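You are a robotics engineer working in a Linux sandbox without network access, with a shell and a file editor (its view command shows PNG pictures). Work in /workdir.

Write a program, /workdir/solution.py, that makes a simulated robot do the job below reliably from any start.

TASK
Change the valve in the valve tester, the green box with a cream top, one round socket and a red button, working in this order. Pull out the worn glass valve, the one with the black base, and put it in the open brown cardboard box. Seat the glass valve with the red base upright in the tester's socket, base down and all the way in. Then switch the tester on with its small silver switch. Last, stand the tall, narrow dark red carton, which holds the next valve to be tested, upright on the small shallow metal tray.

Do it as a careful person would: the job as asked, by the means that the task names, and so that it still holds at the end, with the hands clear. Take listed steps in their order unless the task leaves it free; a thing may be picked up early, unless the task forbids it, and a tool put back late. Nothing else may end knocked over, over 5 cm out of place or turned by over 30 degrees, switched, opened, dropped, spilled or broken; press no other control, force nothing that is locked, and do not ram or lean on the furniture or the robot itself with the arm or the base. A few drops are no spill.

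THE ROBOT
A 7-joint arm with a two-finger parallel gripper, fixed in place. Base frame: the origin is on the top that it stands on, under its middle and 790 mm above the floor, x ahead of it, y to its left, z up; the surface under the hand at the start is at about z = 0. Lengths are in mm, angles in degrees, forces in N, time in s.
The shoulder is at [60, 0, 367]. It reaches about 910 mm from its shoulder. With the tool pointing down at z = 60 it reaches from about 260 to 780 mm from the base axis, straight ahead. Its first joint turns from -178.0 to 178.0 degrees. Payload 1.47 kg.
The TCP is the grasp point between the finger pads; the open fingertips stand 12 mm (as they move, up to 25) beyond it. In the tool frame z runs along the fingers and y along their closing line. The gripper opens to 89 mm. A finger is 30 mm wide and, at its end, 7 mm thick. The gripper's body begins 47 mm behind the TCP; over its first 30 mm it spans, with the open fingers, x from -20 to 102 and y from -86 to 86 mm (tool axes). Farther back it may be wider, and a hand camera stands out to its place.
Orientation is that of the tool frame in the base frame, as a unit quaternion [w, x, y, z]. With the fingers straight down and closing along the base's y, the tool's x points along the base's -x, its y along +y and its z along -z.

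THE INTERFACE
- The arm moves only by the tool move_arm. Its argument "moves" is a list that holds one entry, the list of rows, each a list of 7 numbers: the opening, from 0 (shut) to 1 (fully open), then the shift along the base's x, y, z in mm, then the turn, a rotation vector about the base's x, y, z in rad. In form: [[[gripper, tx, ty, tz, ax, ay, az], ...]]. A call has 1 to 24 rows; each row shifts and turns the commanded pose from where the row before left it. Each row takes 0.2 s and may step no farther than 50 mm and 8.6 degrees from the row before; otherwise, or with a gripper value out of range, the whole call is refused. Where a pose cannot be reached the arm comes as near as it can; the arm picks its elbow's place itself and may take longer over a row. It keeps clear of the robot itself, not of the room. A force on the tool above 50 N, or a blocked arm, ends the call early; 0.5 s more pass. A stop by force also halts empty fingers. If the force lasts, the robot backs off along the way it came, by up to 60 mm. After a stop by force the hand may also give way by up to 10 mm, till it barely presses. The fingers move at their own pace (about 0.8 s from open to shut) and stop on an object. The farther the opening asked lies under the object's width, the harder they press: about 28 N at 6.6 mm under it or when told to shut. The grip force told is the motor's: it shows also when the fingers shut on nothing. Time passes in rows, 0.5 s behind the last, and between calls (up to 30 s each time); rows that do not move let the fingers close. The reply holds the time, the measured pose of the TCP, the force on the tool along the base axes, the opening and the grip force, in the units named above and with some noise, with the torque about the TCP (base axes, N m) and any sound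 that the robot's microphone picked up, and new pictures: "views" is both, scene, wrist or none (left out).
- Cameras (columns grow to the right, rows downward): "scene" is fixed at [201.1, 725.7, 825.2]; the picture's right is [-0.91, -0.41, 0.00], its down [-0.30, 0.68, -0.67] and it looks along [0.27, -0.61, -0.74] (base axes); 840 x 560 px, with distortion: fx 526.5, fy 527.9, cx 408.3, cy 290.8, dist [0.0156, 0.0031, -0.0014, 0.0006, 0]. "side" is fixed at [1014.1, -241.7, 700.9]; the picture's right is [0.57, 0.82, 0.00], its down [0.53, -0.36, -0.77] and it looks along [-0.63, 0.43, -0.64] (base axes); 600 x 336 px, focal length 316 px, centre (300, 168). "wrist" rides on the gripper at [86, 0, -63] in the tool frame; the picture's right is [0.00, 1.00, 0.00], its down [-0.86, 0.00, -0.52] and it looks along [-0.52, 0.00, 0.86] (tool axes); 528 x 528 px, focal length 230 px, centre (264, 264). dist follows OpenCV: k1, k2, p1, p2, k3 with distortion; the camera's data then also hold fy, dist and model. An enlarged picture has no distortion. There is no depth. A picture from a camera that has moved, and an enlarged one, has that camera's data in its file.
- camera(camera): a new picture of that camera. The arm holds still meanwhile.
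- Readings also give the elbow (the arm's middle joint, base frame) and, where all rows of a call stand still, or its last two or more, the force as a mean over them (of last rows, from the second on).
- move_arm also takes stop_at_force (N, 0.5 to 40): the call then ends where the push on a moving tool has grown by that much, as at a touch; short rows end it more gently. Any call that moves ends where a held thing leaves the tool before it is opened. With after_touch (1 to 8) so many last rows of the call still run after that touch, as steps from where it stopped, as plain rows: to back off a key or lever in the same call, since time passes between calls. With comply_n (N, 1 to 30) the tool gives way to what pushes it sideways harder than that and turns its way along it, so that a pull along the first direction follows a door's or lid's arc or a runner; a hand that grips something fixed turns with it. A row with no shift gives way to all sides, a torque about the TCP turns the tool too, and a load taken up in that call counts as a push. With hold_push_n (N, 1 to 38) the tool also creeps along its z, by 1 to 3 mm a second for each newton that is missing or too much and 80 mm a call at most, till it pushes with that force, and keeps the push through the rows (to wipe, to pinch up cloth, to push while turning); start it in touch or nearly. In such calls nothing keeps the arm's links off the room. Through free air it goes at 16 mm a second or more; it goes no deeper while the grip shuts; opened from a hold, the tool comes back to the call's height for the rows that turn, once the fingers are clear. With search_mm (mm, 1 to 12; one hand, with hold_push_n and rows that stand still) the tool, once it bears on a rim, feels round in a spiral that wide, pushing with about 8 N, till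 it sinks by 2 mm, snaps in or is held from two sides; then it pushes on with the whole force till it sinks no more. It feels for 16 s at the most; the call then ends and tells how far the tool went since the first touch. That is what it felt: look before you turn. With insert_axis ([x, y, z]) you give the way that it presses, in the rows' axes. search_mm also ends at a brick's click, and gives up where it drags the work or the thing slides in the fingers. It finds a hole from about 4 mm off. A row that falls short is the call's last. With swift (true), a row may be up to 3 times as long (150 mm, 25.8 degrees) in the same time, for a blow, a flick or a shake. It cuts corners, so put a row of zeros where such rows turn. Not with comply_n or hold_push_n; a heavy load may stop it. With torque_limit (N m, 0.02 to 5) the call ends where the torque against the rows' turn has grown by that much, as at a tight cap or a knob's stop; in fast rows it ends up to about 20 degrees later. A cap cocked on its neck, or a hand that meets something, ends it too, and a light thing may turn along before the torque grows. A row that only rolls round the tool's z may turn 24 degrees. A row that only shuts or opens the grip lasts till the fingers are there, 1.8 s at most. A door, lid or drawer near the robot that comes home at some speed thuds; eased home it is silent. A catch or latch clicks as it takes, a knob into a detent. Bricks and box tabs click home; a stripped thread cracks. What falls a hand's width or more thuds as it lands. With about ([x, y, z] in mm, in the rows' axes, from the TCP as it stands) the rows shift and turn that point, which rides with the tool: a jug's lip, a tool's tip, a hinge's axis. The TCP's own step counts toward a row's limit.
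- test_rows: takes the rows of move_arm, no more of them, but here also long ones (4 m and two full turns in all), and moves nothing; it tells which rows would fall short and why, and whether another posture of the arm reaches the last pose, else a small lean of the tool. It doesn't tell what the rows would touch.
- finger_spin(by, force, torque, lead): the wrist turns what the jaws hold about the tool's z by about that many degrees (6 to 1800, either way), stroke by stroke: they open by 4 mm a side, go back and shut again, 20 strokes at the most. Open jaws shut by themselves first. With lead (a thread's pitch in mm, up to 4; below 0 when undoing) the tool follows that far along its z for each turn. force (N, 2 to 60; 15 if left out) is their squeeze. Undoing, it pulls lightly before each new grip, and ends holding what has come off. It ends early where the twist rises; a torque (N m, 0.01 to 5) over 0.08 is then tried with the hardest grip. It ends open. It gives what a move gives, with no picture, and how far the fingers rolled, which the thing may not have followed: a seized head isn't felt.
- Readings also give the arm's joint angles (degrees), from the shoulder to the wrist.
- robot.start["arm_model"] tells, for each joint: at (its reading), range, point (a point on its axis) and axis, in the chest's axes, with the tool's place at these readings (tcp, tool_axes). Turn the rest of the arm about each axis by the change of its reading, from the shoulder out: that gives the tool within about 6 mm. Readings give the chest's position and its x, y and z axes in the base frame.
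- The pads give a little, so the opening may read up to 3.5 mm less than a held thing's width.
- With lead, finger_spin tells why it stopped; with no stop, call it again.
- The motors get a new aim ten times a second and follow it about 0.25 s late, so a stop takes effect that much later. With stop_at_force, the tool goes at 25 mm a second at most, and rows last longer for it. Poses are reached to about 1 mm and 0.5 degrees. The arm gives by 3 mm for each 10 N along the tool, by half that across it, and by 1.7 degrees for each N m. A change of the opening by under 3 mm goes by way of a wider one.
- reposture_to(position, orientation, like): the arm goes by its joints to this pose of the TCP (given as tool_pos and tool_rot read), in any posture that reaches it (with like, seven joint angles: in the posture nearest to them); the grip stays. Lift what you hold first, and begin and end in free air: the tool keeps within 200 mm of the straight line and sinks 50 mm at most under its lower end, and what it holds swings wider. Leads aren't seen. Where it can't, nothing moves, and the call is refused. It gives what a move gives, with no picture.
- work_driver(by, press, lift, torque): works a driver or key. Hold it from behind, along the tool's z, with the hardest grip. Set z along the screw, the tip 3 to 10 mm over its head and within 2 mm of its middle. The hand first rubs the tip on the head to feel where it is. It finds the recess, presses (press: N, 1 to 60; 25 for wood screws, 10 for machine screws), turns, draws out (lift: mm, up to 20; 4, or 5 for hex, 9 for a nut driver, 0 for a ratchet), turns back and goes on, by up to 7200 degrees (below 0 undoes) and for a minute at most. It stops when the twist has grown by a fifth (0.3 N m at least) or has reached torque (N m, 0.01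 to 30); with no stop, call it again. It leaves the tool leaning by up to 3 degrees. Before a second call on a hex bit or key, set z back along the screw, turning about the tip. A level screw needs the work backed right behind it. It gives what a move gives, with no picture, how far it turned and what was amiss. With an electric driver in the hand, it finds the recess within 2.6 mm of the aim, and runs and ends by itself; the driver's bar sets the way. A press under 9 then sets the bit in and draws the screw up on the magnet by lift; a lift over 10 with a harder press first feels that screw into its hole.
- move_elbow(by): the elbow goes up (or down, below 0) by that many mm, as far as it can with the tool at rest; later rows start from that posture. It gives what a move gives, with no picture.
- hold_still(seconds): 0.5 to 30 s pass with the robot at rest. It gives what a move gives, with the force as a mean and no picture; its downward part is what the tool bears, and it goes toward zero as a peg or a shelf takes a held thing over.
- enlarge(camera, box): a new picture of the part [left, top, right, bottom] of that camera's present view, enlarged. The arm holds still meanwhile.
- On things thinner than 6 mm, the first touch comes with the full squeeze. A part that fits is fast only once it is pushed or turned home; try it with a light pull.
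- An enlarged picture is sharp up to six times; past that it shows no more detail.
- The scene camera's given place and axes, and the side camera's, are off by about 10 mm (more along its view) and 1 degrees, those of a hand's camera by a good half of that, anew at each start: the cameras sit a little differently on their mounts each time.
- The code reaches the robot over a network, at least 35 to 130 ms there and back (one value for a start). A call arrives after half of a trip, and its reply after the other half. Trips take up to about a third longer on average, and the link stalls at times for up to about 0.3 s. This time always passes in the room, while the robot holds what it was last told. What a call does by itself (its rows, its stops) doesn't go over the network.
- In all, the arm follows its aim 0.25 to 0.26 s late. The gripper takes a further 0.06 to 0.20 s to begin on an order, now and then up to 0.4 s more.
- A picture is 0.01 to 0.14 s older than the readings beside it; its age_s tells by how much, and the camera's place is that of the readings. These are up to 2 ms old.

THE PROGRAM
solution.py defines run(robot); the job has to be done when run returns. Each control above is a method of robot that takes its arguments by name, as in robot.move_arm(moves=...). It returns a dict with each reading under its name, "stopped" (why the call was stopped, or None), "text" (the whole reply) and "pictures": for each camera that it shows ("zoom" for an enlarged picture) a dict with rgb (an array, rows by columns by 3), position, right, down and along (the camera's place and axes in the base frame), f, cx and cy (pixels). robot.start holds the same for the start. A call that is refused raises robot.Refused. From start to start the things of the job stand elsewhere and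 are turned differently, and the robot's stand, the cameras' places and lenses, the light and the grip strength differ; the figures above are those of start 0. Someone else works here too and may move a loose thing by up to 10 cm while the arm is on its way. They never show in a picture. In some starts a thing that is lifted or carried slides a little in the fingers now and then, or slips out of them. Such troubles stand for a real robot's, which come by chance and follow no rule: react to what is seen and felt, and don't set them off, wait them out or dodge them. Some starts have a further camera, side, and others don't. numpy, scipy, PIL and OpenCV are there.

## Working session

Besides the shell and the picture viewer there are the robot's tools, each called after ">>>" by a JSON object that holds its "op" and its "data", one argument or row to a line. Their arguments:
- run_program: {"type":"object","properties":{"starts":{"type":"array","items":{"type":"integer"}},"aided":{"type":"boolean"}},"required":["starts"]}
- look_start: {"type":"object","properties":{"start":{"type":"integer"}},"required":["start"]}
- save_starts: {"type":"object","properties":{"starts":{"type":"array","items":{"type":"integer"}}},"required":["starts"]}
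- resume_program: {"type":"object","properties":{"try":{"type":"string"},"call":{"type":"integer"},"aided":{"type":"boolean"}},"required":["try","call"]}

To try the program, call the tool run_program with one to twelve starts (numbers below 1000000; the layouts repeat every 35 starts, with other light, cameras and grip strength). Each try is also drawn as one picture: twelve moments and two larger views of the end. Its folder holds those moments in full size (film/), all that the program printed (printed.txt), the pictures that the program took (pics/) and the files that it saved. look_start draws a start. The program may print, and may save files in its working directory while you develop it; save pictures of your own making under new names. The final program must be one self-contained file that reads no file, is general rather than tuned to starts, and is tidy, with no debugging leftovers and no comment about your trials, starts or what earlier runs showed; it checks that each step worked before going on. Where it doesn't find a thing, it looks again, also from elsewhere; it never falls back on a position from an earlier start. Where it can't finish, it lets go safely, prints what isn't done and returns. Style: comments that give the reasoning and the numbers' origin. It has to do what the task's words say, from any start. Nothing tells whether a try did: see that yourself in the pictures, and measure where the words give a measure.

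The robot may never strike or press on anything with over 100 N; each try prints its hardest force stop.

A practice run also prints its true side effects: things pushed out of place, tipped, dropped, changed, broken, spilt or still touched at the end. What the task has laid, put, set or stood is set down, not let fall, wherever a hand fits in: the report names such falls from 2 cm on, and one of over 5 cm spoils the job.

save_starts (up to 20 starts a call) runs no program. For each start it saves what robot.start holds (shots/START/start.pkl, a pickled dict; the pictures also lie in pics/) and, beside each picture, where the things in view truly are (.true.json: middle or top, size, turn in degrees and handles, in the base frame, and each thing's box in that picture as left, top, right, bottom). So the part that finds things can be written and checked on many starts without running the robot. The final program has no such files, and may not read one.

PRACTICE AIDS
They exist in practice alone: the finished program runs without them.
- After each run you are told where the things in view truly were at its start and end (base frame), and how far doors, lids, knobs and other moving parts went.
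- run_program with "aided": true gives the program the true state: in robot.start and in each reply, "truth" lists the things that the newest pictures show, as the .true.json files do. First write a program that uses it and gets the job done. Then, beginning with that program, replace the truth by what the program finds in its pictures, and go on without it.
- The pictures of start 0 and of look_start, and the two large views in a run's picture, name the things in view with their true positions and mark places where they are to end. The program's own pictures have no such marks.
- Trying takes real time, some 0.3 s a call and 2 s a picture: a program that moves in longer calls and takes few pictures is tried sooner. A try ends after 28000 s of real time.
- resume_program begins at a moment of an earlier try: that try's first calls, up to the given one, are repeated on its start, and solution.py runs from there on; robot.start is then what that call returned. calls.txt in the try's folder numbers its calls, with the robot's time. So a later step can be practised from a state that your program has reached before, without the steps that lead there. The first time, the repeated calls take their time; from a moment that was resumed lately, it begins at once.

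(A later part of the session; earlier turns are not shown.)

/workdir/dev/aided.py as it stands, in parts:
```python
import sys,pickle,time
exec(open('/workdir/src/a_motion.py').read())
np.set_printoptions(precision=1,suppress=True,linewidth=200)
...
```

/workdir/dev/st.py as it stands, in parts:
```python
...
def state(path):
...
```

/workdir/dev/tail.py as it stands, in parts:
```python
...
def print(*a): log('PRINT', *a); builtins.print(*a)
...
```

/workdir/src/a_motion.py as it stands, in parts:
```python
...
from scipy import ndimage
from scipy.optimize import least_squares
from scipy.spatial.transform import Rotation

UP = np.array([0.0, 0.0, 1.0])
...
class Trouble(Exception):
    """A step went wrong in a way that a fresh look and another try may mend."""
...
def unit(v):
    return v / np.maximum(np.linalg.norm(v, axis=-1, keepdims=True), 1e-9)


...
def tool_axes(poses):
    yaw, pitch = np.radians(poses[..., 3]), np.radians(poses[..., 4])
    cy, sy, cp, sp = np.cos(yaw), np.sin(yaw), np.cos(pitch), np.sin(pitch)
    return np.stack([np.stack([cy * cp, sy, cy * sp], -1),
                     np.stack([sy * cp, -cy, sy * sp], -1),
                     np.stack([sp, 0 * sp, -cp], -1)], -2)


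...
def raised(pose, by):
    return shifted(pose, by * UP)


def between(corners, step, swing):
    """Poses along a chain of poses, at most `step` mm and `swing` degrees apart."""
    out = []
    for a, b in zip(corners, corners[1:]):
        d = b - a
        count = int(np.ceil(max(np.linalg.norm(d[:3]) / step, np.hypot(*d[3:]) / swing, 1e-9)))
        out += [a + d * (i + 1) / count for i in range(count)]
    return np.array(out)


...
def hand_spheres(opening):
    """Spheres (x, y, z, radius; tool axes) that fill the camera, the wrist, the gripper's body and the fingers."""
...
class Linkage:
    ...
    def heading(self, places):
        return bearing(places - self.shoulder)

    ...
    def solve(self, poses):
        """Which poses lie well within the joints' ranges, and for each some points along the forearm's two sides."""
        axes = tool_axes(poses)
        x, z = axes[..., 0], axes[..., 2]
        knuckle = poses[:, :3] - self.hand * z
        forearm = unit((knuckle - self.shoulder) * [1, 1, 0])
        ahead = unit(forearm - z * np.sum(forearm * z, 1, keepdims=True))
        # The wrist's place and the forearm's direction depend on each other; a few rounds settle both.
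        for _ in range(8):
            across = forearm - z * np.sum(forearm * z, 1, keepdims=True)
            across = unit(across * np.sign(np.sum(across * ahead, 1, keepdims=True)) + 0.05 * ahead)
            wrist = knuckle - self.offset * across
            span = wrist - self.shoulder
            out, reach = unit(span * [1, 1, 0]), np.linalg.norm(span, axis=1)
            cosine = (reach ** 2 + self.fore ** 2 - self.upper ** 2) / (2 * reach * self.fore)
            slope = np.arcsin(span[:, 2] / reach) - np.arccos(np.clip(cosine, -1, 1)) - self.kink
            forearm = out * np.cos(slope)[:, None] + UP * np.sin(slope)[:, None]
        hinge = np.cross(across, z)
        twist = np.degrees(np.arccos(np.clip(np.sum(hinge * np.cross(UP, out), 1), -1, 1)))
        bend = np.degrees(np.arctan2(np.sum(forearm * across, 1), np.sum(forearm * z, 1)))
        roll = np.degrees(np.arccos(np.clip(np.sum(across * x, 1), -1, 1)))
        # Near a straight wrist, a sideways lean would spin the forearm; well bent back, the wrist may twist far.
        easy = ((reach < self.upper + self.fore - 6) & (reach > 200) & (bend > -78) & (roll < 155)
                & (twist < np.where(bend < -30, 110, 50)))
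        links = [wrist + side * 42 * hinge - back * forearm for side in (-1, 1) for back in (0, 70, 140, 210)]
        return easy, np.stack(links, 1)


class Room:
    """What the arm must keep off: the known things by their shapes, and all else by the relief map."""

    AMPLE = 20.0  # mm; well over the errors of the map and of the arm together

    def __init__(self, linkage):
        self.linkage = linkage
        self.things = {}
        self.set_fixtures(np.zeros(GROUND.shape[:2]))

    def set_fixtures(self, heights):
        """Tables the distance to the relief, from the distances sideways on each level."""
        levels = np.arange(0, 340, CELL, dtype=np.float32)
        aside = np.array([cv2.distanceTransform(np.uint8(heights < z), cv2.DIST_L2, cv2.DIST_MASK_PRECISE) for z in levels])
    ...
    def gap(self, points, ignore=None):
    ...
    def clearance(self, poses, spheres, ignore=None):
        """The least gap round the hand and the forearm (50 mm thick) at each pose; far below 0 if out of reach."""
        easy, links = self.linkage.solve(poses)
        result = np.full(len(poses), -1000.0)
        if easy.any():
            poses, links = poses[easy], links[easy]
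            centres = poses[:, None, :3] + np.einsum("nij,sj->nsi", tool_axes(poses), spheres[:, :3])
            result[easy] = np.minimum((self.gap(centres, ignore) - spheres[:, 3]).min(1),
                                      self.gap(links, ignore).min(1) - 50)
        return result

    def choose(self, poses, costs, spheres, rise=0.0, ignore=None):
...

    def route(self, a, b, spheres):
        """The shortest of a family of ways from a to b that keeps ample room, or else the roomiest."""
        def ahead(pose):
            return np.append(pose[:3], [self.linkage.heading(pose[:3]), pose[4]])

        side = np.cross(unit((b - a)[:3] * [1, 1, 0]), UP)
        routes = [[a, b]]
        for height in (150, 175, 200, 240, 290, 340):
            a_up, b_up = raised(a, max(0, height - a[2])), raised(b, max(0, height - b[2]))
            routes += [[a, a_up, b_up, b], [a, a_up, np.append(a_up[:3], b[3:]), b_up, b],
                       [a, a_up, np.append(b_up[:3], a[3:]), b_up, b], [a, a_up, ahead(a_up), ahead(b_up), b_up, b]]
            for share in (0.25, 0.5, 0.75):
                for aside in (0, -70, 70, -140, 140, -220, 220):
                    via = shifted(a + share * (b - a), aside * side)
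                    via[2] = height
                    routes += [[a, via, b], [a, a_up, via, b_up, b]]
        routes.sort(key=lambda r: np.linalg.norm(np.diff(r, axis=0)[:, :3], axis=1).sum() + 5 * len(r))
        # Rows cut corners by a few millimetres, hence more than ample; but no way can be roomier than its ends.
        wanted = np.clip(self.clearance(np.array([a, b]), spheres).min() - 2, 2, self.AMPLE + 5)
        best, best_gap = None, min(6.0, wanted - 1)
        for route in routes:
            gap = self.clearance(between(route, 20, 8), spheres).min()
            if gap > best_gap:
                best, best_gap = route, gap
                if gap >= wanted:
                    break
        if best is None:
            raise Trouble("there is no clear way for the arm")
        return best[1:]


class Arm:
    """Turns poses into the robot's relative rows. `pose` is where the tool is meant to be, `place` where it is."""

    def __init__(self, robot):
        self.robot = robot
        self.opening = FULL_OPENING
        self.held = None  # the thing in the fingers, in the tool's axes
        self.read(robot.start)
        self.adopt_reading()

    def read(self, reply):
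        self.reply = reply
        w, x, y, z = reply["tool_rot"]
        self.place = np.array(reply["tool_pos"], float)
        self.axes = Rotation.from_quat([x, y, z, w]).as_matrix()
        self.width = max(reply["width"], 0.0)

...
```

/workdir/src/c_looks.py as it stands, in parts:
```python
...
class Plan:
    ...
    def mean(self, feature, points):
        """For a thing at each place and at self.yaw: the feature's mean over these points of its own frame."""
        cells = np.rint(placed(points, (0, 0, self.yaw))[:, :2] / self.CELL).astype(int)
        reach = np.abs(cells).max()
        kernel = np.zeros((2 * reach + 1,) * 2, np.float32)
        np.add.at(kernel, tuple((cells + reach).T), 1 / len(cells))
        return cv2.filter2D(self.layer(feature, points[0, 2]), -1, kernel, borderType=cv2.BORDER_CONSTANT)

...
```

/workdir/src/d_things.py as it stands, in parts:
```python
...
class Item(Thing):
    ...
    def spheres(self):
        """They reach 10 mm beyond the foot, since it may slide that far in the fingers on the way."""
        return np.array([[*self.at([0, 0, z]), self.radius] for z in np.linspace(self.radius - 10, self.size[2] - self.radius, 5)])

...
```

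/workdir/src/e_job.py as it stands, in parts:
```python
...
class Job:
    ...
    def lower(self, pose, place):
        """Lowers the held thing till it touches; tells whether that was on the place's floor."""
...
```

>>> {"op": "run_program", "data": {
  "starts": [1,5,18,9,11,13,0,17],
  "aided": true
}}

```text
start 1: the program ran to its end; ended at 183 s after 90 calls; force stops 0; side effects: valve was dropped, not set down; power valve was let fall 17 cm into its place; picture: runs/013_start1/film.png
truly, at the start (base frame, mm): power valve middle [732.0, -53.0, 105.0], turned -45.0 degrees; mailing carton middle [430.0, 479.0, 50.0], turned -64.0 degrees; power valve middle [322.0, 342.0, 41.0], turned 58.0 degrees; valve tester socket top [732.0, -53.0, 63.0], turned -135.0 degrees; valve tester power switch middle [753.0, 68.0, 72.0], turned to -0.0 degrees (shut 0.0, open 50.0); boxed power valve middle [593.0, 222.0, 48.0], turned -59.0 degrees; parts tray middle [691.0, 161.0, 7.0], turned -42.0 degrees; fume extractor fan wheel middle [432.0, -346.0, 115.0], turned to 0.0 degrees (shut 0.0, open 360.0); jack plug with its wire hooked on middle [235.0, -128.0, 88.0], turned -135.0 degrees; spring vice sprung jaw middle [218.0, -135.0, 77.0], slid to 0.5 (shut 0.0, open 16.0); fume extractor middle [431.0, -346.0, 101.0], turned -135.0 degrees; soldering station heat knob middle [527.0, -209.0, 62.0], turned to 0.0 degrees (shut 0.0, open 270.0); solder wire dispenser middle [371.0, -102.0, 31.0], turned -135.0 degrees; soldering station power switch middle [577.0, -155.0, 64.0], turned to -0.0 degrees (shut 0.0, open 50.0); fume extractor power switch middle [423.0, -274.0, 17.0], turned to -0.0 degrees (shut 0.0, open 50.0); metronome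 pendulum catch middle [446.0, 148.0, 202.0], turned to -0.0 degrees (shut 0.0, open 70.0)
truly, at the end (base frame, mm): power valve middle [559.0, 318.0, 15.0], turned -124.0 degrees; mailing carton middle [430.0, 479.0, 50.0], turned -64.0 degrees; power valve middle [322.0, 342.0, 41.0], turned 58.0 degrees; valve tester socket top [732.0, -53.0, 63.0], turned -135.0 degrees; valve tester power switch middle [753.0, 68.0, 72.0], turned to -0.0 degrees (shut 0.0, open 50.0); boxed power valve middle [593.0, 222.0, 48.0], turned -59.0 degrees; parts tray middle [691.0, 161.0, 7.0], turned -42.0 degrees; metronome pendulum catch middle [446.0, 148.0, 202.0], turned to -0.0 degrees (shut 0.0, open 70.0); metronome pendulum middle [440.0, 154.0, 131.0], turned to 0.0 degrees (shut -28.0, open 28.0); metronome middle [471.0, 123.0, 105.0], turned -135.0 degrees; metronome winding key middle [424.0, 71.0, 40.0], turned to -0.0 degrees (shut 0.0, open 360.0); radio microphone pack middle [597.0, 343.0, 28.0], turned -135.0 degrees; soldering iron middle [412.0, 13.0, 43.0], turned -135.0 degrees; radio microphone pack middle [650.0, 290.0, 28.0], turned -135.0 degrees; radio microphone pack middle [647.0, 393.0, 28.0], turned -135.0 degrees; radio microphone pack middle [700.0, 340.0, 28.0], turned -135.0 degrees
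truly, parts that move: valve tester power switch turns from 0 (shut) to 50 (open) degrees: -0 at the start, -0 to -0 on the way, -0 at the end; fume extractor fan wheel turns from 0 (shut) to 360 (open) degrees: 0 at the start, 0 to 0 on the way, 0 at the end; spring vice sprung jaw slides from 0 (shut) to 16 (open) mm: 0.5 at the start, 0.5 to 0.5 on the way, 0.5 at the end; soldering station heat knob turns from 0 (shut) to 270 (open) degrees: 0 at the start, 0 to 0 on the way, 0 at the end; soldering station power switch turns from 0 (shut) to 50 (open) degrees: -0 at the start, -0 to -0 on the way, -0 at the end; fume extractor power switch turns from 0 (shut) to 50 (open) degrees: -0 at the start, -0 to -0 on the way, -0 at the end; metronome pendulum catch turns from 0 (shut) to 70 (open) degrees: -0 at the start, -0 to -0 on the way, -0 at the end; cable tag printer power switch turns from 0 (shut) to 50 (open) degrees: -0 at the start, -0 to -0 on the way, -0 at the end
Trying again: the valve with the black base slipped out of the fingers
Trying again: there is no clear way for the arm
Trying again: there is no clear way for the arm
Trying again: there is no clear way for the arm
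Trying again: there is no clear way for the arm
Trying again: there is no clear way for the arm
Trying again: there is no clear way for the arm
Trying again: there is no clear way for the arm
Not done: putting the worn valve in the box; seating the new valve; switching the tester on; standing the carton on the tray

start 5: the program ran to its end; ended at 266 s after 143 calls; force stops 0; side effects: none; picture: runs/013_start5/film.png
truly, at the start (base frame, mm): power valve middle [732.0, -53.0, 105.0], turned -45.0 degrees; mailing carton middle [456.0, 472.0, 50.0], turned 14.0 degrees; power valve middle [517.0, 205.0, 41.0], turned 63.0 degrees; valve tester socket top [732.0, -53.0, 63.0], turned -135.0 degrees; valve tester power switch middle [753.0, 68.0, 72.0], turned to -0.0 degrees (shut 0.0, open 50.0); boxed power valve middle [589.0, 18.0, 48.0], turned 9.0 degrees; parts tray middle [691.0, 161.0, 7.0], turned -42.0 degrees; metronome pendulum catch middle [446.0, 148.0, 202.0], turned to -0.0 degrees (shut 0.0, open 70.0); metronome pendulum middle [440.0, 154.0, 131.0], turned to 0.0 degrees (shut -28.0, open 28.0); metronome middle [471.0, 123.0, 105.0], turned -135.0 degrees; metronome winding key middle [424.0, 71.0, 40.0], turned to -0.0 degrees (shut 0.0, open 360.0); soldering iron middle [412.0, 13.0, 43.0], turned -135.0 degrees; jack plug with its wire hooked on middle [235.0, -128.0, 88.0], turned -135.0 degrees; solder wire dispenser middle [371.0, -102.0, 31.0], turned -135.0 degrees; spring vice sprung jaw middle [218.0, -135.0, 77.0], slid to 0.5 (shut 0.0, open 16.0); soldering iron cord middle [581.0, -77.0, 11.0]
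truly, at the end (base frame, mm): power valve middle [645.0, 77.0, 15.0], turned -73.0 degrees; mailing carton middle [456.0, 472.0, 50.0], turned 14.0 degrees; power valve middle [517.0, 205.0, 41.0], turned 63.0 degrees; valve tester socket top [732.0, -53.0, 63.0], turned -135.0 degrees; valve tester power switch middle [753.0, 68.0, 72.0], turned to -0.0 degrees (shut 0.0, open 50.0); boxed power valve middle [589.0, 18.0, 48.0], turned 9.0 degrees; parts tray middle [691.0, 161.0, 7.0], turned -42.0 degrees; solder wire dispenser middle [368.0, -95.0, 31.0], turned -126.0 degrees; jack plug with its wire hooked on middle [235.0, -128.0, 88.0], turned -135.0 degrees; soldering iron middle [412.0, 13.0, 43.0], turned -135.0 degrees; spring vice sprung jaw middle [218.0, -135.0, 77.0], slid to 0.5 (shut 0.0, open 16.0); soldering station heat knob middle [527.0, -209.0, 62.0], turned to 0.0 degrees (shut 0.0, open 270.0); metronome winding key middle [424.0, 71.0, 40.0], turned to -0.0 degrees (shut 0.0, open 360.0); fume extractor power switch middle [423.0, -274.0, 17.0], turned to -0.0 degrees (shut 0.0, open 50.0); fume extractor fan wheel middle [432.0, -346.0, 115.0], turned to 0.0 degrees (shut 0.0, open 360.0); metronome pendulum catch middle [446.0, 148.0, 202.0], turned to -0.0 degrees (shut 0.0, open 70.0)
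truly, parts that move: valve tester power switch turns from 0 (shut) to 50 (open) degrees: -0 at the start, -0 to -0 on the way, -0 at the end; metronome pendulum catch turns from 0 (shut) to 70 (open) degrees: -0 at the start, -0 to -0 on the way, -0 at the end; metronome pendulum turns from -28 (shut) to 28 (open) degrees: 0 at the start, 0 to 0 on the way, 0 at the end; metronome winding key turns from 0 (shut) to 360 (open) degrees: -0 at the start, -0 to -0 on the way, -0 at the end; spring vice sprung jaw slides from 0 (shut) to 16 (open) mm: 0.5 at the start, 0.5 to 0.5 on the way, 0.5 at the end; soldering station heat knob turns from 0 (shut) to 270 (open) degrees: 0 at the start, 0 to 0 on the way, 0 at the end; soldering station power switch turns from 0 (shut) to 50 (open) degrees: -0 at the start, -0 to -0 on the way, -0 at the end; valve tester test button slides from 0 (shut) to 2 (open) mm: -0 at the start, -0 to -0 on the way, -0 at the end
Trying again: the valve with the black base slipped out of the fingers
Trying again: stopped in row 6: the force on the tool changed by as much as was asked; the commanded pose now lies on the row's line, as far along as the tool got
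Trying again: the fingers didn't get the valve with the black base
Trying again: the hand has no room to take the valve with the black base
Trying again: stopped in row 5: the force on the tool changed by as much as was asked; the commanded pose now lies on the row's line, as far along as the tool got
Trying again: stopped in row 5: the force on the tool changed by as much as was asked; the commanded pose now lies on the row's line, as far along as the tool got
Trying again: stopped in row 5: the force on the tool changed by as much as was asked; the commanded pose now lies on the row's line, as far along as the tool got
Trying again: stopped in row 5: the force on the tool changed by as much as was asked; the commanded pose now lies on the row's line, as far along as the tool got
Not done: putting the worn valve in the box; seating the new valve; switching the tester on; standing the carton on the tray

start 18: the program ran to its end; ended at 249 s after 131 calls; force stops 0; side effects: none; picture: runs/013_start18/film.png
truly, at the start (base frame, mm): power valve middle [732.0, -53.0, 105.0], turned -45.0 degrees; mailing carton middle [453.0, 504.0, 50.0], turned 87.0 degrees; power valve middle [527.0, 257.0, 41.0], turned -14.0 degrees; valve tester socket top [732.0, -53.0, 63.0], turned -135.0 degrees; valve tester power switch middle [753.0, 68.0, 72.0], turned to -0.0 degrees (shut 0.0, open 50.0); boxed power valve middle [604.0, 112.0, 48.0], turned 52.0 degrees; parts tray middle [691.0, 161.0, 7.0], turned -42.0 degrees; metronome pendulum catch middle [446.0, 148.0, 202.0], turned to -0.0 degrees (shut 0.0, open 70.0); metronome pendulum middle [441.0, 153.0, 131.0], turned to 0.0 degrees (shut -28.0, open 28.0); metronome middle [471.0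, 123.0, 105.0], turned -135.0 degrees; metronome winding key middle [424.0, 70.0, 40.0], turned to -0.0 degrees (shut 0.0, open 360.0); radio microphone pack middle [598.0, 343.0, 28.0], turned -135.0 degrees; soldering iron middle [412.0, 12.0, 43.0], turned -135.0 degrees; radio microphone pack middle [651.0, 290.0, 28.0], turned -135.0 degrees; radio microphone pack middle [647.0, 392.0, 28.0], turned -135.0 degrees; radio microphone pack middle [700.0, 339.0, 28.0], turned -135.0 degrees
truly, at the end (base frame, mm): power valve middle [454.0, 495.0, 47.0], turned 41.0 degrees; mailing carton middle [453.0, 504.0, 50.0], turned 87.0 degrees; power valve middle [732.0, -53.0, 105.0], turned -71.0 degrees; valve tester socket top [732.0, -53.0, 63.0], turned -135.0 degrees; valve tester power switch middle [760.0, 60.0, 72.0], turned to 49.8 degrees (shut 0.0, open 50.0); boxed power valve middle [691.0, 162.0, 50.0], turned 135.0 degrees; parts tray middle [691.0, 161.0, 7.0], turned -42.0 degrees; battery meter test button middle [724.0, 229.0, 29.0], slid to -0.0 (shut 0.0, open 2.0); valve tester test button middle [714.0, 35.0, 63.0], slid to -0.0 (shut 0.0, open 2.0); battery meter middle [764.0, 226.0, 22.0], turned -135.0 degrees; radio microphone pack middle [651.0, 290.0, 28.0], turned -135.0 degrees; valve tester middle [735.0, -14.0, 39.0], turned -135.0 degrees; radio microphone pack middle [700.0, 339.0, 28.0], turned -135.0 degrees; metronome pendulum catch middle [446.0, 148.0, 202.0], turned to -0.0 degrees (shut 0.0, open 70.0); metronome middle [471.0, 123.0, 105.0], turned -135.0 degrees; metronome pendulum middle [441.0, 153.0, 131.0], turned to 0.0 degrees (shut -28.0, open 28.0)
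truly, parts that move: valve tester power switch turns from 0 (shut) to 50 (open) degrees: -0 at the start, -0 to 50 on the way, 49.8 at the end; metronome pendulum catch turns from 0 (shut) to 70 (open) degrees: -0 at the start, -0 to -0 on the way, -0 at the end; metronome pendulum turns from -28 (shut) to 28 (open) degrees: 0 at the start, 0 to 0 on the way, 0 at the end; metronome winding key turns from 0 (shut) to 360 (open) degrees: -0 at the start, -0 to -0 on the way, -0 at the end; soldering station power switch turns from 0 (shut) to 50 (open) degrees: -0 at the start, -0 to -0 on the way, -0 at the end; soldering station heat knob turns from 0 (shut) to 270 (open) degrees: 0 at the start, 0 to 0 on the way, 0 at the end; valve tester test button slides from 0 (shut) to 2 (open) mm: -0 at the start, -0 to -0 on the way, -0 at the end; battery meter test button slides from 0 (shut) to 2 (open) mm: -0 at the start, -0 to -0 on the way, -0 at the end
All steps are done.

start 9: the program ran to its end; ended at 263 s after 146 calls; force stops 0; side effects: none; picture: runs/013_start9/film.png
truly, at the start (base frame, mm): power valve middle [767.0, -17.0, 105.0], turned -45.0 degrees; mailing carton middle [390.0, 382.0, 50.0], turned -117.0 degrees; power valve middle [525.0, 275.0, 41.0], turned 106.0 degrees; valve tester socket top [767.0, -17.0, 63.0], turned -135.0 degrees; valve tester power switch middle [788.0, 103.0, 72.0], turned to -0.0 degrees (shut 0.0, open 50.0); boxed power valve middle [649.0, 251.0, 48.0], turned -169.0 degrees; parts tray middle [726.0, 196.0, 7.0], turned -42.0 degrees; fume extractor fan wheel middle [467.0, -311.0, 115.0], turned to 0.0 degrees (shut 0.0, open 360.0); jack plug with its wire hooked on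 middle [270.0, -92.0, 88.0], turned -135.0 degrees; spring vice sprung jaw middle [254.0, -100.0, 77.0], slid to 0.5 (shut 0.0, open 16.0); fume extractor middle [467.0, -311.0, 101.0], turned -135.0 degrees; solder wire dispenser middle [406.0, -67.0, 31.0], turned -135.0 degrees; soldering station heat knob middle [563.0, -173.0, 62.0], turned to 0.0 degrees (shut 0.0, open 270.0); fume extractor power switch middle [458.0, -239.0, 17.0], turned to -0.0 degrees (shut 0.0, open 50.0); cable tag printer power switch middle [317.0, -376.0, 87.0], turned to -0.0 degrees (shut 0.0, open 50.0); soldering station power switch middle [612.0, -119.0, 64.0], turned to -0.0 degrees (shut 0.0, open 50.0)
truly, at the end (base frame, mm): power valve middle [391.0, 376.0, 47.0], turned 15.0 degrees; mailing carton middle [390.0, 382.0, 50.0], turned -117.0 degrees; power valve middle [770.0, -16.0, 105.0], turned 69.0 degrees; valve tester socket top [767.0, -17.0, 63.0], turned -135.0 degrees; valve tester power switch middle [796.0, 95.0, 72.0], turned to 49.5 degrees (shut 0.0, open 50.0); boxed power valve middle [727.0, 196.0, 50.0], turned -134.0 degrees; parts tray middle [726.0, 196.0, 7.0], turned -42.0 degrees; battery meter test button middle [759.0, 265.0, 29.0], slid to -0.0 (shut 0.0, open 2.0); valve tester test button middle [750.0, 71.0, 63.0], slid to -0.0 (shut 0.0, open 2.0); battery meter middle [799.0, 262.0, 22.0], turned -135.0 degrees; radio microphone pack middle [686.0, 326.0, 28.0], turned -135.0 degrees; radio microphone pack middle [735.0, 375.0, 28.0], turned -135.0 degrees; valve tester middle [771.0, 22.0, 39.0], turned -135.0 degrees; metronome pendulum catch middle [481.0, 184.0, 202.0], turned to -0.0 degrees (shut 0.0, open 70.0); metronome middle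 [507.0, 158.0, 105.0], turned -135.0 degrees; metronome pendulum middle [476.0, 189.0, 131.0], turned to 0.0 degrees (shut -28.0, open 28.0)
truly, parts that move: valve tester power switch turns from 0 (shut) to 50 (open) degrees: -0 at the start, -0 to 50 on the way, 49.5 at the end; fume extractor fan wheel turns from 0 (shut) to 360 (open) degrees: 0 at the start, 0 to 0 on the way, 0 at the end; spring vice sprung jaw slides from 0 (shut) to 16 (open) mm: 0.5 at the start, 0.5 to 0.5 on the way, 0.5 at the end; soldering station heat knob turns from 0 (shut) to 270 (open) degrees: 0 at the start, 0 to 0 on the way, 0 at the end; fume extractor power switch turns from 0 (shut) to 50 (open) degrees: -0 at the start, -0 to -0 on the way, -0 at the end; cable tag printer power switch turns from 0 (shut) to 50 (open) degrees: -0 at the start, -0 to -0 on the way, -0 at the end; soldering station power switch turns from 0 (shut) to 50 (open) degrees: -0 at the start, -0 to -0 on the way, -0 at the end; metronome pendulum catch turns from 0 (shut) to 70 (open) degrees: -0 at the start, -0 to -0 on the way, -0 at the end
Trying again: the valve with the red base slipped out of the fingers
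All steps are done.

start 11: the program ran to its end; ended at 412 s after 197 calls; force stops 0; side effects: valvebox tipped; picture: runs/013_start11/film.png
truly, at the start (base frame, mm): power valve middle [732.0, -53.0, 105.0], turned -45.0 degrees; mailing carton middle [397.0, 440.0, 50.0], turned -83.0 degrees; power valve middle [565.0, 297.0, 41.0], turned -151.0 degrees; valve tester socket top [732.0, -53.0, 63.0], turned -135.0 degrees; valve tester power switch middle [753.0, 68.0, 72.0], turned to -0.0 degrees (shut 0.0, open 50.0); boxed power valve middle [559.0, 75.0, 48.0], turned -60.0 degrees; parts tray middle [667.0, 130.0, 7.0], turned -53.0 degrees; metronome pendulum catch middle [446.0, 148.0, 202.0], turned to -0.0 degrees (shut 0.0, open 70.0); metronome pendulum middle [440.0, 154.0, 131.0], turned to 0.0 degrees (shut -28.0, open 28.0)
truly, at the end (base frame, mm): power valve middle [400.0, 436.0, 47.0], turned 46.0 degrees; mailing carton middle [397.0, 440.0, 50.0], turned -83.0 degrees; power valve middle [734.0, -52.0, 105.0], turned 144.0 degrees; valve tester socket top [732.0, -53.0, 63.0], turned -135.0 degrees; valve tester power switch middle [760.0, 60.0, 72.0], turned to 49.5 degrees (shut 0.0, open 50.0); boxed power valve middle [569.0, 68.0, 19.0], turned 124.0 degrees; parts tray middle [667.0, 130.0, 7.0], turned -53.0 degrees; metronome pendulum catch middle [446.0, 148.0, 202.0], turned to -0.0 degrees (shut 0.0, open 70.0); valve tester test button middle [714.0, 36.0, 63.0], slid to -0.0 (shut 0.0, open 2.0); metronome middle [471.0, 123.0, 105.0], turned -135.0 degrees; metronome pendulum middle [440.0, 154.0, 131.0], turned to -0.0 degrees (shut -28.0, open 28.0); soldering iron cord middle [581.0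, -77.0, 11.0]; soldering iron middle [412.0, 13.0, 43.0], turned -135.0 degrees; metronome winding key middle [424.0, 71.0, 40.0], turned to -0.0 degrees (shut 0.0, open 360.0); valve tester middle [735.0, -14.0, 39.0], turned -135.0 degrees; soldering station power switch middle [577.0, -155.0, 64.0], turned to -0.0 degrees (shut 0.0, open 50.0)
truly, parts that move: valve tester power switch turns from 0 (shut) to 50 (open) degrees: -0 at the start, -0 to 50 on the way, 49.5 at the end; metronome pendulum catch turns from 0 (shut) to 70 (open) degrees: -0 at the start, -0 to -0 on the way, -0 at the end; metronome pendulum turns from -28 (shut) to 28 (open) degrees: 0 at the start, 0 to 0 on the way, -0 at the end; metronome winding key turns from 0 (shut) to 360 (open) degrees: -0 at the start, -0 to -0 on the way, -0 at the end; soldering station power switch turns from 0 (shut) to 50 (open) degrees: -0 at the start, -0 to -0 on the way, -0 at the end; soldering station heat knob turns from 0 (shut) to 270 (open) degrees: 0 at the start, 0 to 0 on the way, 0 at the end; valve tester test button slides from 0 (shut) to 2 (open) mm: -0 at the start, -0 to -0 on the way, -0 at the end; battery meter test button slides from 0 (shut) to 2 (open) mm: -0 at the start, -0 to -0 on the way, -0 at the end
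Trying again: the dark red carton slipped out of the fingers
Trying again: the dark red carton is no longer where it was
Trying again: the dark red carton is no longer where it was
Trying again: the dark red carton is no longer where it was
Trying again: there is no clear way for the arm
Trying again: there is no clear way for the arm
Trying again: there is no clear way for the arm
Trying again: there is no clear way for the arm
Trying again: there is no clear way for the arm
Trying again: there is no clear way for the arm
Not done: standing the carton on the tray

start 13: the program ran to its end; ended at 287 s after 140 calls; force stops 0; side effects: valvebox tipped; picture: runs/013_start13/film.png
truly, at the start (base frame, mm): power valve middle [732.0, -53.0, 105.0], turned -45.0 degrees; mailing carton middle [425.0, 452.0, 50.0], turned -175.0 degrees; power valve middle [581.0, 249.0, 41.0], turned -104.0 degrees; valve tester socket top [732.0, -53.0, 63.0], turned -135.0 degrees; valve tester power switch middle [753.0, 68.0, 72.0], turned to -0.0 degrees (shut 0.0, open 50.0); boxed power valve middle [558.0, 62.0, 48.0], turned -46.0 degrees; parts tray middle [691.0, 161.0, 7.0], turned -42.0 degrees; metronome pendulum catch middle [446.0, 148.0, 202.0], turned to -0.0 degrees (shut 0.0, open 70.0); metronome pendulum middle [440.0, 154.0, 131.0], turned to 0.0 degrees (shut -28.0, open 28.0); soldering iron middle [412.0, 13.0, 43.0], turned -135.0 degrees; soldering station power switch middle [577.0, -155.0, 64.0], turned to -0.0 degrees (shut 0.0, open 50.0); soldering station heat knob middle [527.0, -209.0, 62.0], turned to 0.0 degrees (shut 0.0, open 270.0); metronome winding key middle [424.0, 71.0, 40.0], turned to -0.0 degrees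 (shut 0.0, open 360.0); solder wire dispenser middle [371.0, -102.0, 31.0], turned -135.0 degrees; metronome middle [471.0, 123.0, 105.0], turned -135.0 degrees; jack plug with its wire hooked on middle [235.0, -128.0, 88.0], turned -135.0 degrees
truly, at the end (base frame, mm): power valve middle [422.0, 453.0, 47.0], turned 43.0 degrees; mailing carton middle [425.0, 452.0, 50.0], turned -175.0 degrees; power valve middle [733.0, -53.0, 105.0], turned -135.0 degrees; valve tester socket top [732.0, -53.0, 63.0], turned -135.0 degrees; valve tester power switch middle [760.0, 60.0, 72.0], turned to 50.0 degrees (shut 0.0, open 50.0); boxed power valve middle [583.0, 83.0, 19.0], turned 74.0 degrees; parts tray middle [691.0, 161.0, 7.0], turned -42.0 degrees; valve tester test button middle [714.0, 36.0, 63.0], slid to -0.0 (shut 0.0, open 2.0); metronome pendulum catch middle [446.0, 148.0, 202.0], turned to -0.0 degrees (shut 0.0, open 70.0); metronome middle [471.0, 123.0, 105.0], turned -135.0 degrees; metronome pendulum middle [440.0, 154.0, 131.0], turned to -0.0 degrees (shut -28.0, open 28.0); valve tester middle [735.0, -14.0, 39.0], turned -135.0 degrees; soldering iron cord middle [581.0, -77.0, 11.0]; metronome winding key middle [424.0, 71.0, 40.0], turned to -0.0 degrees (shut 0.0, open 360.0); soldering iron middle [412.0, 13.0, 43.0], turned -135.0 degrees; soldering station power switch middle [577.0, -155.0, 64.0], turned to -0.0 degrees (shut 0.0, open 50.0)
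truly, parts that move: valve tester power switch turns from 0 (shut) to 50 (open) degrees: -0 at the start, -0 to 50 on the way, 50 at the end; metronome pendulum catch turns from 0 (shut) to 70 (open) degrees: -0 at the start, -0 to -0 on the way, -0 at the end; metronome pendulum turns from -28 (shut) to 28 (open) degrees: 0 at the start, 0 to 0 on the way, -0 at the end; soldering station power switch turns from 0 (shut) to 50 (open) degrees: -0 at the start, -0 to -0 on the way, -0 at the end; soldering station heat knob turns from 0 (shut) to 270 (open) degrees: 0 at the start, 0 to 0 on the way, 0 at the end; metronome winding key turns from 0 (shut) to 360 (open) degrees: -0 at the start, -0 to -0 on the way, -0 at the end; valve tester test button slides from 0 (shut) to 2 (open) mm: -0 at the start, -0 to -0 on the way, -0 at the end; battery meter test button slides from 0 (shut) to 2 (open) mm: -0 at the start, -0 to -0 on the way, -0 at the end
Trying again: the dark red carton slipped out of the fingers
Trying again: there is no clear way for the arm
Trying again: there is no clear way for the arm
Trying again: there is no clear way for the arm
Trying again: there is no clear way for the arm
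Trying again: there is no clear way for the arm
Trying again: there is no clear way for the arm
Trying again: there is no clear way for the arm
Trying again: there is no clear way for the arm
Trying again: there is no clear way for the arm
Not done: standing the carton on the tray

start 0: the program ran to its end; ended at 298 s after 146 calls; force stops 0; side effects: none; picture: runs/013_start0/film.png
truly, at the start (base frame, mm): power valve middle [732.0, -53.0, 105.0], turned -45.0 degrees; mailing carton middle [406.0, 449.0, 50.0], turned -66.0 degrees; power valve middle [515.0, 224.0, 41.0], turned -153.0 degrees; valve tester socket top [732.0, -53.0, 63.0], turned -135.0 degrees; valve tester power switch middle [753.0, 68.0, 72.0], turned to -0.0 degrees (shut 0.0, open 50.0); boxed power valve middle [625.0, 99.0, 48.0], turned 45.0 degrees; parts tray middle [691.0, 161.0, 7.0], turned -42.0 degrees; metronome pendulum catch middle [446.0, 148.0, 202.0], turned to -0.0 degrees (shut 0.0, open 70.0); soldering station heat knob middle [527.0, -209.0, 62.0], turned to 0.0 degrees (shut 0.0, open 270.0); jack plug with its wire hooked on middle [235.0, -128.0, 88.0], turned -135.0 degrees; soldering iron middle [412.0, 13.0, 43.0], turned -135.0 degrees; fume extractor fan wheel middle [432.0, -346.0, 115.0], turned to 0.0 degrees (shut 0.0, open 360.0); soldering station power switch middle [577.0, -155.0, 64.0], turned to -0.0 degrees (shut 0.0, open 50.0); solder wire dispenser middle [371.0, -102.0, 31.0], turned -135.0 degrees; metronome pendulum middle [440.0, 154.0, 131.0], turned to 0.0 degrees (shut -28.0, open 28.0); spring vice sprung jaw middle [218.0, -135.0, 77.0], slid to 0.5 (shut 0.0, open 16.0)
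truly, at the end (base frame, mm): power valve middle [410.0, 446.0, 47.0], turned 52.0 degrees; mailing carton middle [406.0, 449.0, 50.0], turned -66.0 degrees; power valve middle [730.0, -54.0, 105.0], turned 47.0 degrees; valve tester socket top [732.0, -53.0, 63.0], turned -135.0 degrees; valve tester power switch middle [760.0, 60.0, 72.0], turned to 50.0 degrees (shut 0.0, open 50.0); boxed power valve middle [600.0, 200.0, 48.0], turned 31.0 degrees; parts tray middle [691.0, 161.0, 7.0], turned -42.0 degrees; metronome pendulum catch middle [446.0, 148.0, 202.0], turned to -0.0 degrees (shut 0.0, open 70.0); metronome pendulum middle [440.0, 154.0, 131.0], turned to 0.0 degrees (shut -28.0, open 28.0); metronome middle [471.0, 123.0, 105.0], turned -135.0 degrees; radio microphone pack middle [650.0, 290.0, 28.0], turned -135.0 degrees; battery meter test button middle [724.0, 229.0, 29.0], slid to -0.0 (shut 0.0, open 2.0); valve tester test button middle [714.0, 36.0, 63.0], slid to -0.0 (shut 0.0, open 2.0); radio microphone pack middle [597.0, 343.0, 28.0], turned -135.0 degrees; battery meter middle [764.0, 227.0, 22.0], turned -135.0 degrees; radio microphone pack middle [700.0, 340.0, 28.0], turned -135.0 degrees
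truly, parts that move: valve tester power switch turns from 0 (shut) to 50 (open) degrees: -0 at the start, -0 to 50 on the way, 50 at the end; metronome pendulum catch turns from 0 (shut) to 70 (open) degrees: -0 at the start, -0 to -0 on the way, -0 at the end; soldering station heat knob turns from 0 (shut) to 270 (open) degrees: 0 at the start, 0 to 0 on the way, 0 at the end; fume extractor fan wheel turns from 0 (shut) to 360 (open) degrees: 0 at the start, 0 to 0 on the way, 0 at the end; soldering station power switch turns from 0 (shut) to 50 (open) degrees: -0 at the start, -0 to -0 on the way, -0 at the end; metronome pendulum turns from -28 (shut) to 28 (open) degrees: 0 at the start, 0 to 0 on the way, 0 at the end; spring vice sprung jaw slides from 0 (shut) to 16 (open) mm: 0.5 at the start, 0.5 to 0.5 on the way, 0.5 at the end; metronome winding key turns from 0 (shut) to 360 (open) degrees: -0 at the start, -0 to -0 on the way, -0 at the end
Trying again: the dark red carton slipped out of the fingers
Trying again: there is no clear way for the arm
Trying again: there is no clear way for the arm
Trying again: there is no clear way for the arm
Trying again: there is no clear way for the arm
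Trying again: there is no clear way for the arm
Trying again: there is no clear way for the arm
Trying again: there is no clear way for the arm
Not done: standing the carton on the tray

start 17: the program ran to its end; ended at 138 s after 54 calls; force stops 0; side effects: none; picture: runs/013_start17/film.png
truly, at the start (base frame, mm): power valve middle [732.0, -13.0, 101.0], turned -39.0 degrees; mailing carton middle [461.0, 409.0, 50.0], turned 40.0 degrees; power valve middle [372.0, 195.0, 41.0], turned -34.0 degrees; valve tester socket top [732.0, -53.0, 63.0], turned -135.0 degrees; valve tester power switch middle [753.0, 68.0, 72.0], turned to -0.0 degrees (shut 0.0, open 50.0); boxed power valve middle [631.0, 61.0, 48.0], turned -36.0 degrees; parts tray middle [691.0, 161.0, 7.0], turned -42.0 degrees; metronome pendulum catch middle [446.0, 148.0, 202.0], turned to -0.0 degrees (shut 0.0, open 70.0); metronome pendulum middle [440.0, 154.0, 131.0], turned to 0.0 degrees (shut -28.0, open 28.0)
truly, at the end (base frame, mm): power valve middle [454.0, 406.0, 47.0], turned 8.0 degrees; mailing carton middle [461.0, 409.0, 50.0], turned 40.0 degrees; power valve middle [372.0, 195.0, 41.0], turned -34.0 degrees; valve tester socket top [732.0, -53.0, 63.0], turned -135.0 degrees; valve tester power switch middle [753.0, 68.0, 72.0], turned to -0.0 degrees (shut 0.0, open 50.0); boxed power valve middle [631.0, 61.0, 48.0], turned -36.0 degrees; parts tray middle [691.0, 161.0, 7.0], turned -42.0 degrees; radio microphone pack middle [597.0, 343.0, 28.0], turned -135.0 degrees; radio microphone pack middle [647.0, 393.0, 28.0], turned -135.0 degrees; metronome pendulum catch middle [446.0, 148.0, 202.0], turned to -0.0 degrees (shut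 0.0, open 70.0); radio microphone pack middle [650.0, 290.0, 28.0], turned -135.0 degrees; radio microphone pack middle [700.0, 340.0, 28.0], turned -135.0 degrees; metronome middle [471.0, 123.0, 105.0], turned -135.0 degrees; yellow test lead second plug middle [707.0, 446.0, 8.0], turned -137.0 degrees; battery meter test button middle [724.0, 229.0, 29.0], slid to -0.0 (shut 0.0, open 2.0); yellow test lead first plug middle [756.0, 496.0, 8.0], turned -137.0 degrees
truly, parts that move: valve tester power switch turns from 0 (shut) to 50 (open) degrees: -0 at the start, -0 to -0 on the way, -0 at the end; metronome pendulum catch turns from 0 (shut) to 70 (open) degrees: -0 at the start, -0 to -0 on the way, -0 at the end; metronome pendulum turns from -28 (shut) to 28 (open) degrees: 0 at the start, 0 to 0 on the way, 0 at the end; metronome winding key turns from 0 (shut) to 360 (open) degrees: -0 at the start, -0 to -0 on the way, -0 at the end; soldering station power switch turns from 0 (shut) to 50 (open) degrees: -0 at the start, -0 to -0 on the way, -0 at the end; soldering station heat knob turns from 0 (shut) to 270 (open) degrees: 0 at the start, 0 to 0 on the way, 0 at the end; valve tester test button slides from 0 (shut) to 2 (open) mm: -0 at the start, -0 to -0 on the way, -0 at the end; battery meter test button slides from 0 (shut) to 2 (open) mm: -0 at the start, -0 to -0 on the way, -0 at the end
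Trying again: there is no clear way for the arm
Trying again: there is no clear way for the arm
Trying again: there is no clear way for the arm
Trying again: there is no clear way for the arm
Trying again: there is no clear way for the arm
Trying again: there is no clear way for the arm
Trying again: there is no clear way for the arm
Trying again: there is no clear way for the arm
Not done: seating the new valve; switching the tester on; standing the carton on the tray
```

```bash
cd /workdir; for s in 17 1 0 13 11 5; do echo "== $s"; grep -v "^      fit\|back_off\|SOUND" runs/013_start$s/trace.txt | sed -n '8,$p' | awk '/Trying again/{n++} n<4{L[++k]=$0} END{for(i=(k>9?k-8:1);i<=k;i++)print L[i]}' | cut -c1-185; done
```

```text
== 17
PRINT Trying again: there is no clear way for the arm
[55-54 t138 c0.3] plan_take(RedValve[371.3 194.8   0. ] y0 t0, Tester[735.6 -14.    0. ] y-135 t0) -> (6.49, [371.3 194.8  53.   22.   20. ]) 
[55-54 t138 c2.7] take(RedValve, [371.3 194.8  53.   22.   20. ]) -> ! 
PRINT Trying again: there is no clear way for the arm
[55-54 t138 c0.3] plan_take(RedValve[371.3 194.8   0. ] y0 t0, Tester[735.6 -14.    0. ] y-135 t0) -> (6.49, [371.3 194.8  53.   22.   20. ]) 
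[55-54 t138 c2.6] take(RedValve, [371.3 194.8  53.   22.   20. ]) -> ! 
PRINT Trying again: there is no clear way for the arm
[55-54 t138 c0.3] plan_take(RedValve[371.3 194.8   0. ] y0 t0, Tester[735.6 -14.    0. ] y-135 t0) -> (6.49, [371.3 194.8  53.   22.   20. ]) 
[55-54 t138 c2.4] take(RedValve, [371.3 194.8  53.   22.   20. ]) -> ! 
== 1
[33-32 t65 c0.3] plan_take(WornValve[731.8 -52.6  64. ] y0 t0, Box[431.1 482.6   0. ] y116 t0) -> (3.42, [731.8 -52.6 117.  -44.5  10. ]) 
[34-34 t98 c0.1] confirm(Tester) -> [-0.5 -0.7  0. ] 
[33-43 t110 c0.3] take(WornValve, [731.8 -52.6 117.  -44.5  10. ]) -> None 
PRINT Trying again: the valve with the black base slipped out of the fingers
PRINT Trying again: there is no clear way for the arm
PRINT Trying again: there is no clear way for the arm
== 0
[123-122 t236 c0.3] plan_take(Carton[585.1 112.6  19. ] y0 t90, Tray[689.7 161.4   0. ] y138 t0) -> (21.81, [573.1 181.6  43.3  99.9 -33. ]) 
[124-124 t250 c0.1] confirm(Carton) -> [0.2 0.1 0. ] 
[129-129 t258 c0.1] confirm(Carton) -> [-0.1 -0.3  0. ] 
[123-135 t265 c0.3] take(Carton, [573.1 181.6  43.3  99.9 -33. ]) -> None 
[136-135 t265 c2.3] put(Tray[689.7 161.4   0. ] y138 t0) -> ! 
PRINT Trying again: there is no clear way for the arm
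[137-136 t269 c2.3] put(Tray[689.7 161.4   0. ] y138 t0) -> ! 
PRINT Trying again: there is no clear way for the arm
[137-136 t269 c2.3] put(Tray[689.7 161.4   0. ] y138 t0) -> ! 
== 13
[124-123 t226 c2.4] plan_take(Carton[548.2 113.9  19. ] y0 t90, Bench[583.9  82.6   0. ] y0 t0) -> (42.12, [600.8  67.8  42.1 -41.3 -15. ]) 
[125-125 t238 c0.1] confirm(Carton) -> [-0.7 -0.   0. ] 
[130-130 t245 c0.1] confirm(Carton) -> [ 1.  -0.6  0. ] 
[124-135 t252 c0.3] take(Carton, [600.8  67.8  42.1 -41.3 -15. ]) -> None 
[136-135 t252 c2.3] put(Bench[583.9  82.6   0. ] y0 t0) -> ! 
PRINT Trying again: there is no clear way for the arm
[137-136 t255 c2.7] put(Bench[584.1  81.9   0. ] y0 t0) -> ! 
PRINT Trying again: there is no clear way for the arm
[137-136 t255 c2.7] put(Bench[584.1  81.9   0. ] y0 t0) -> ! 
== 11
[146-146 t293 c0.1] confirm(Carton) -> ! 
[140-146 t293 c0.2] take(Carton, [585.5  52.7  42.1 -43.  -15. ]) -> ! 
PRINT Trying again: the dark red carton is no longer where it was
[159-158 t314 c0.7] recognise(Carton, Plan) -> Carton[534.3 100.4  19. ] y0 t90 err[ 0.  -0.1  0. ] tt90 
[159-158 t314 c0.2] plan_take(Carton[534.3 100.4  19. ] y0 t90, Tray[666.  130.2   0. ] y127 t0) -> (inf, None) 
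[159-158 t314 c0.8] plan_take(Carton[534.3 100.4  19. ] y0 t90, Bench[569.   67.9   0. ] y0 t0) -> (46.56, [585.5  52.6  42.1 -43.  -15. ]) 
[160-160 t325 c0.1] confirm(Carton) -> [-0.5 -0.1  0. ] 
[167-167 t335 c0.1] confirm(Carton) -> ! 
[159-167 t335 c0.2] take(Carton, [585.5  52.6  42.1 -43.  -15. ]) -> ! 
== 5
[56-64 t148 c0.2] take(WornValve, [430.4 -87.3  40.3   4.3 -33. ]) -> ! 
PRINT Trying again: stopped in row 6: the force on the tool changed by as much as was asked; the commanded pose now lies on the row's line, as far along as the tool got
[67-66 t152 c9.0] plan_take(WornValve[374.6 -91.6  15.5] y0 t90, Box[453.7 474.3   0. ] y14 t0) -> (56.60, [430.4 -87.3  40.3   4.3 -33. ]) 
[68-69 t163 c0.1] confirm(WornValve) -> [0. 0. 0.] 
[67-78 t175 c0.2] take(WornValve, [430.4 -87.3  40.3   4.3 -33. ]) -> ! 
PRINT Trying again: the fingers didn't get the valve with the black base
[91-90 t189 c0.7] recognise(WornValve, Plan) -> WornValve[432.3 113.3  15.5] y0 t90 err[-101.6 -128.5  -25.5] tt0 
[91-90 t189 c0.1] plan_take(WornValve[432.3 113.3  15.5] y0 t90, Box[453.7 474.3   0. ] y14 t0) -> (inf, None) 
[91-90 t189 c0.1] plan_take(WornValve[432.3 113.3  15.5] y0 t90, Bench[415.4  76.5   0. ] y0 t0) -> (inf, None) 
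```

```bash
cd /workdir/dev; cat > mkst.py <<'E'
from st import *
for p in sys.argv[1:]: state(p)
E
R="008_start3 009_start2 009_start6 009_start8 009_start10 009_start12 009_start14 011_start1 011_start9 011_start11 011_start13 012_start35 012_start39 012_start85 012_start51 012_start53 012_start54 013_start17 013_start0 013_start1 013_start5 013_start11 013_start13"
(for r in $R; do echo ../runs/$r; done | xargs -P2 -n3 python3 mkst.py > ../tmp/mkst.log 2>&1 &) ; python3 - <<'E'
from st import *
r,job=state('../runs/013_start17'); room=job.room
a=np.array([454,406,175,45,10.]); 
import re
print([l for l in open('../runs/013_start17/trace.txt') if 'lower(' in l])
b=np.array([371.3,194.8,123,22,20.]); sp=hand_spheres(89)
print(room.clearance(np.array([raised(b,z) for z in range(-70,200,15)]),sp))
print(room.clearance(np.array([raised(b,z) for z in range(-70,200,15)]),hand_spheres(54)))
E
```

```text
['[48-50 t130 c0.0] lower([452.9 405.7  68.6  45.9  10.3], Box[457.1 409.2   0. ] y40 t0) -> True [ 0.6 -0.2  0.3] gap 20\n']
[    9.4    15.2    15.8    16.9    16.9    16.9    16.9 -1000.     16.9    16.9    16.9    18.2    25.8    37.8    51.2    64.5    77.7    91.1]
[    6.3     6.3     6.3     6.5    11.7    21.6    21.6 -1000.     21.6    21.6    21.6    21.6    25.4    33.8    45.6    58.6    71.7    85.3]
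```

```bash
cd /workdir; cp -r src tmp/src_v1; python3 - <<'E'
p='src/a_motion.py'; s=open(p).read()
s=s.replace('''        # The wrist's place and the forearm's direction depend on each other; a few rounds settle both.
        for _ in range(8):
            across = forearm - z * np.sum(forearm * z, 1, keepdims=True)
            across = unit(across * np.sign(np.sum(across * ahead, 1, keepdims=True)) + 0.05 * ahead)
''','''        sideways = np.cross(z, ahead)
        # The wrist's place and the forearm's direction depend on each other; a few rounds settle both.
        for _ in range(8):
            bent, leaning = (np.sum(forearm * way, 1, keepdims=True) for way in (ahead, sideways))
            leaning -= np.clip(leaning, -0.1, 0.1)  # the elbow takes up a lean of 6 degrees by swinging a little
            across = unit((np.abs(bent) + 0.05) * ahead + np.sign(bent) * leaning * sideways)
''')
a=s.index('    def route(self'); b=s.index('class Arm:')
s=s[:a]+'''    def route(self, a, b, spheres):
        """The corners of a short and roomy way from a to b: straight, or up and over, or else through a roadmap."""
        ends = np.maximum(self.clearance(np.array([a, b]), spheres), 4) - 2
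        lifts = [[raised(end, max(0, z - end[2])) for end in (a, b)] for z in (0, 150, 175, 200, 240)]
        for lift in lifts:
            poses = between([a, *lift, b], 15, 6)
            # No way is roomier than its ends, but it has to widen away from them.
            near_ends = np.minimum(ends[0] + distance(poses, a) / 8, ends[1] + distance(poses, b) / 8)
            if (self.clearance(poses, spheres) >= np.minimum(self.ROOMY, near_ends)).all():
                return [*lift, b]
        # Poses strewn round the straight way, each turned like one of its ends or plainly along the arm.
        count, draw = 900, self.random
        nodes = a + (b - a) * np.clip(draw.uniform(-0.3, 1.3, (count, 3)), 0, 1)[:, [0, 0, 0, 1, 2]]
        nodes[:, :2] += draw.normal(0, 1, (count, 2)) * draw.uniform(10, 130, (count, 1))
        nodes[:, 2] = draw.uniform(min(a[2], b[2]), 330, count)
        nodes[::3, 3] = self.linkage.heading(nodes[::3, :3])
        nodes[::4, 4] = 10
        nodes = np.concatenate([np.concatenate(lifts[1:]), nodes[self.clearance(nodes, spheres) > 8]])
        nodes = np.concatenate([[a], nodes, [b]])
        nearest = np.argsort(distance(nodes[:, None], nodes), 1)[:, 1:]
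        pairs = {tuple(sorted((i, j))) for i, row in enumerate(nearest) for j in row[:60 if i in (0, len(nodes) - 1) else 9]}
        nodes = self.cheapest(nodes, sorted(pairs), spheres)
        return list(self.cheapest(nodes, list(zip(*np.triu_indices(len(nodes), 1))), spheres)[1:])

    def cheapest(self, nodes, pairs, spheres):
        """The best chain from the first node to the last along these links. Narrow stretches count many times over."""
        links = [between(nodes[list(pair)], 15, 6) for pair in pairs]
        poses = np.concatenate(links)
        gaps = self.clearance(poses, spheres)
        # The hand may leave wherever it has come to stand.
        gaps = np.where(distance(poses, nodes[0]) < 35, np.maximum(gaps, 2), gaps)
        weights = np.where(gaps > 1, (self.ROOMY / np.clip(gaps, 1, self.ROOMY)) ** 3, np.inf)
        tolls = np.full((len(nodes),) * 2, np.inf)
        for (i, j), part in zip(pairs, np.split(weights, np.cumsum([len(link) for link in links]))):
            tolls[i, j] = 10 + (distance(nodes[i], nodes[j]) + 1) * part.mean()
        _, before = dijkstra(tolls, directed=False, indices=len(nodes) - 1, return_predecessors=True)
        if before[0] < 0:
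            raise Trouble("there is no clear way for the arm")
        chain = [0]
        while before[chain[-1]] >= 0:
            chain.append(before[chain[-1]])
        return nodes[chain]


'''+s[b:]
s=s.replace('''    AMPLE = 20.0  # mm; well over the errors of the map and of the arm together
''','''    AMPLE = 20.0  # mm; well over the errors of the map and of the arm together
    ROOMY = 25.0  # the same on the way, where rows cut corners by a few millimetres
''')
s=s.replace('''        self.things = {}
        self.set_fixtures''','''        self.things = {}
        self.random = np.random.default_rng(0)
        self.set_fixtures''')
s=s.replace('''        easy, links = self.linkage.solve(poses)
        result = np.full(len(poses), -1000.0)
        if easy.any():
            poses, links = poses[easy], links[easy]
            centres = poses[:, None, :3] + np.einsum("nij,sj->nsi", tool_axes(poses), spheres[:, :3])
            result[easy] = np.minimum((self.gap(centres, ignore) - spheres[:, 3]).min(1),
                                      self.gap(links, ignore).min(1) - 50)
        return result
''','''        easy, links = self.linkage.solve(poses)
        result = np.full(len(poses), -1000.0)
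        for some in np.split(np.flatnonzero(easy), range(500, easy.sum(), 500)) if easy.any() else ():
            centres = poses[some, None, :3] + spheres[:, :3] @ tool_axes(poses[some]).transpose(0, 2, 1)
            result[some] = np.minimum((self.gap(centres, ignore) - spheres[:, 3]).min(1),
                                      self.gap(links[some], ignore).min(1) - 50)
        return result
''')
s=s.replace('''def between(corners, step, swing):''','''def distance(a, b):
    """Between poses; a degree moves the hand's far parts by about 2 mm."""
    return np.linalg.norm((a - b) * [1, 1, 1, 2, 2], axis=-1)


def between(corners, step, swing):''')
s=s.replace("from scipy.optimize import least_squares\n","from scipy.optimize import least_squares\nfrom scipy.sparse.csgraph import dijkstra\n")
open(p,'w').write(s)
E
sleep 400; cat tmp/mkst.log; ls tmp/st_*.pkl | wc -l
```

```text
25
```

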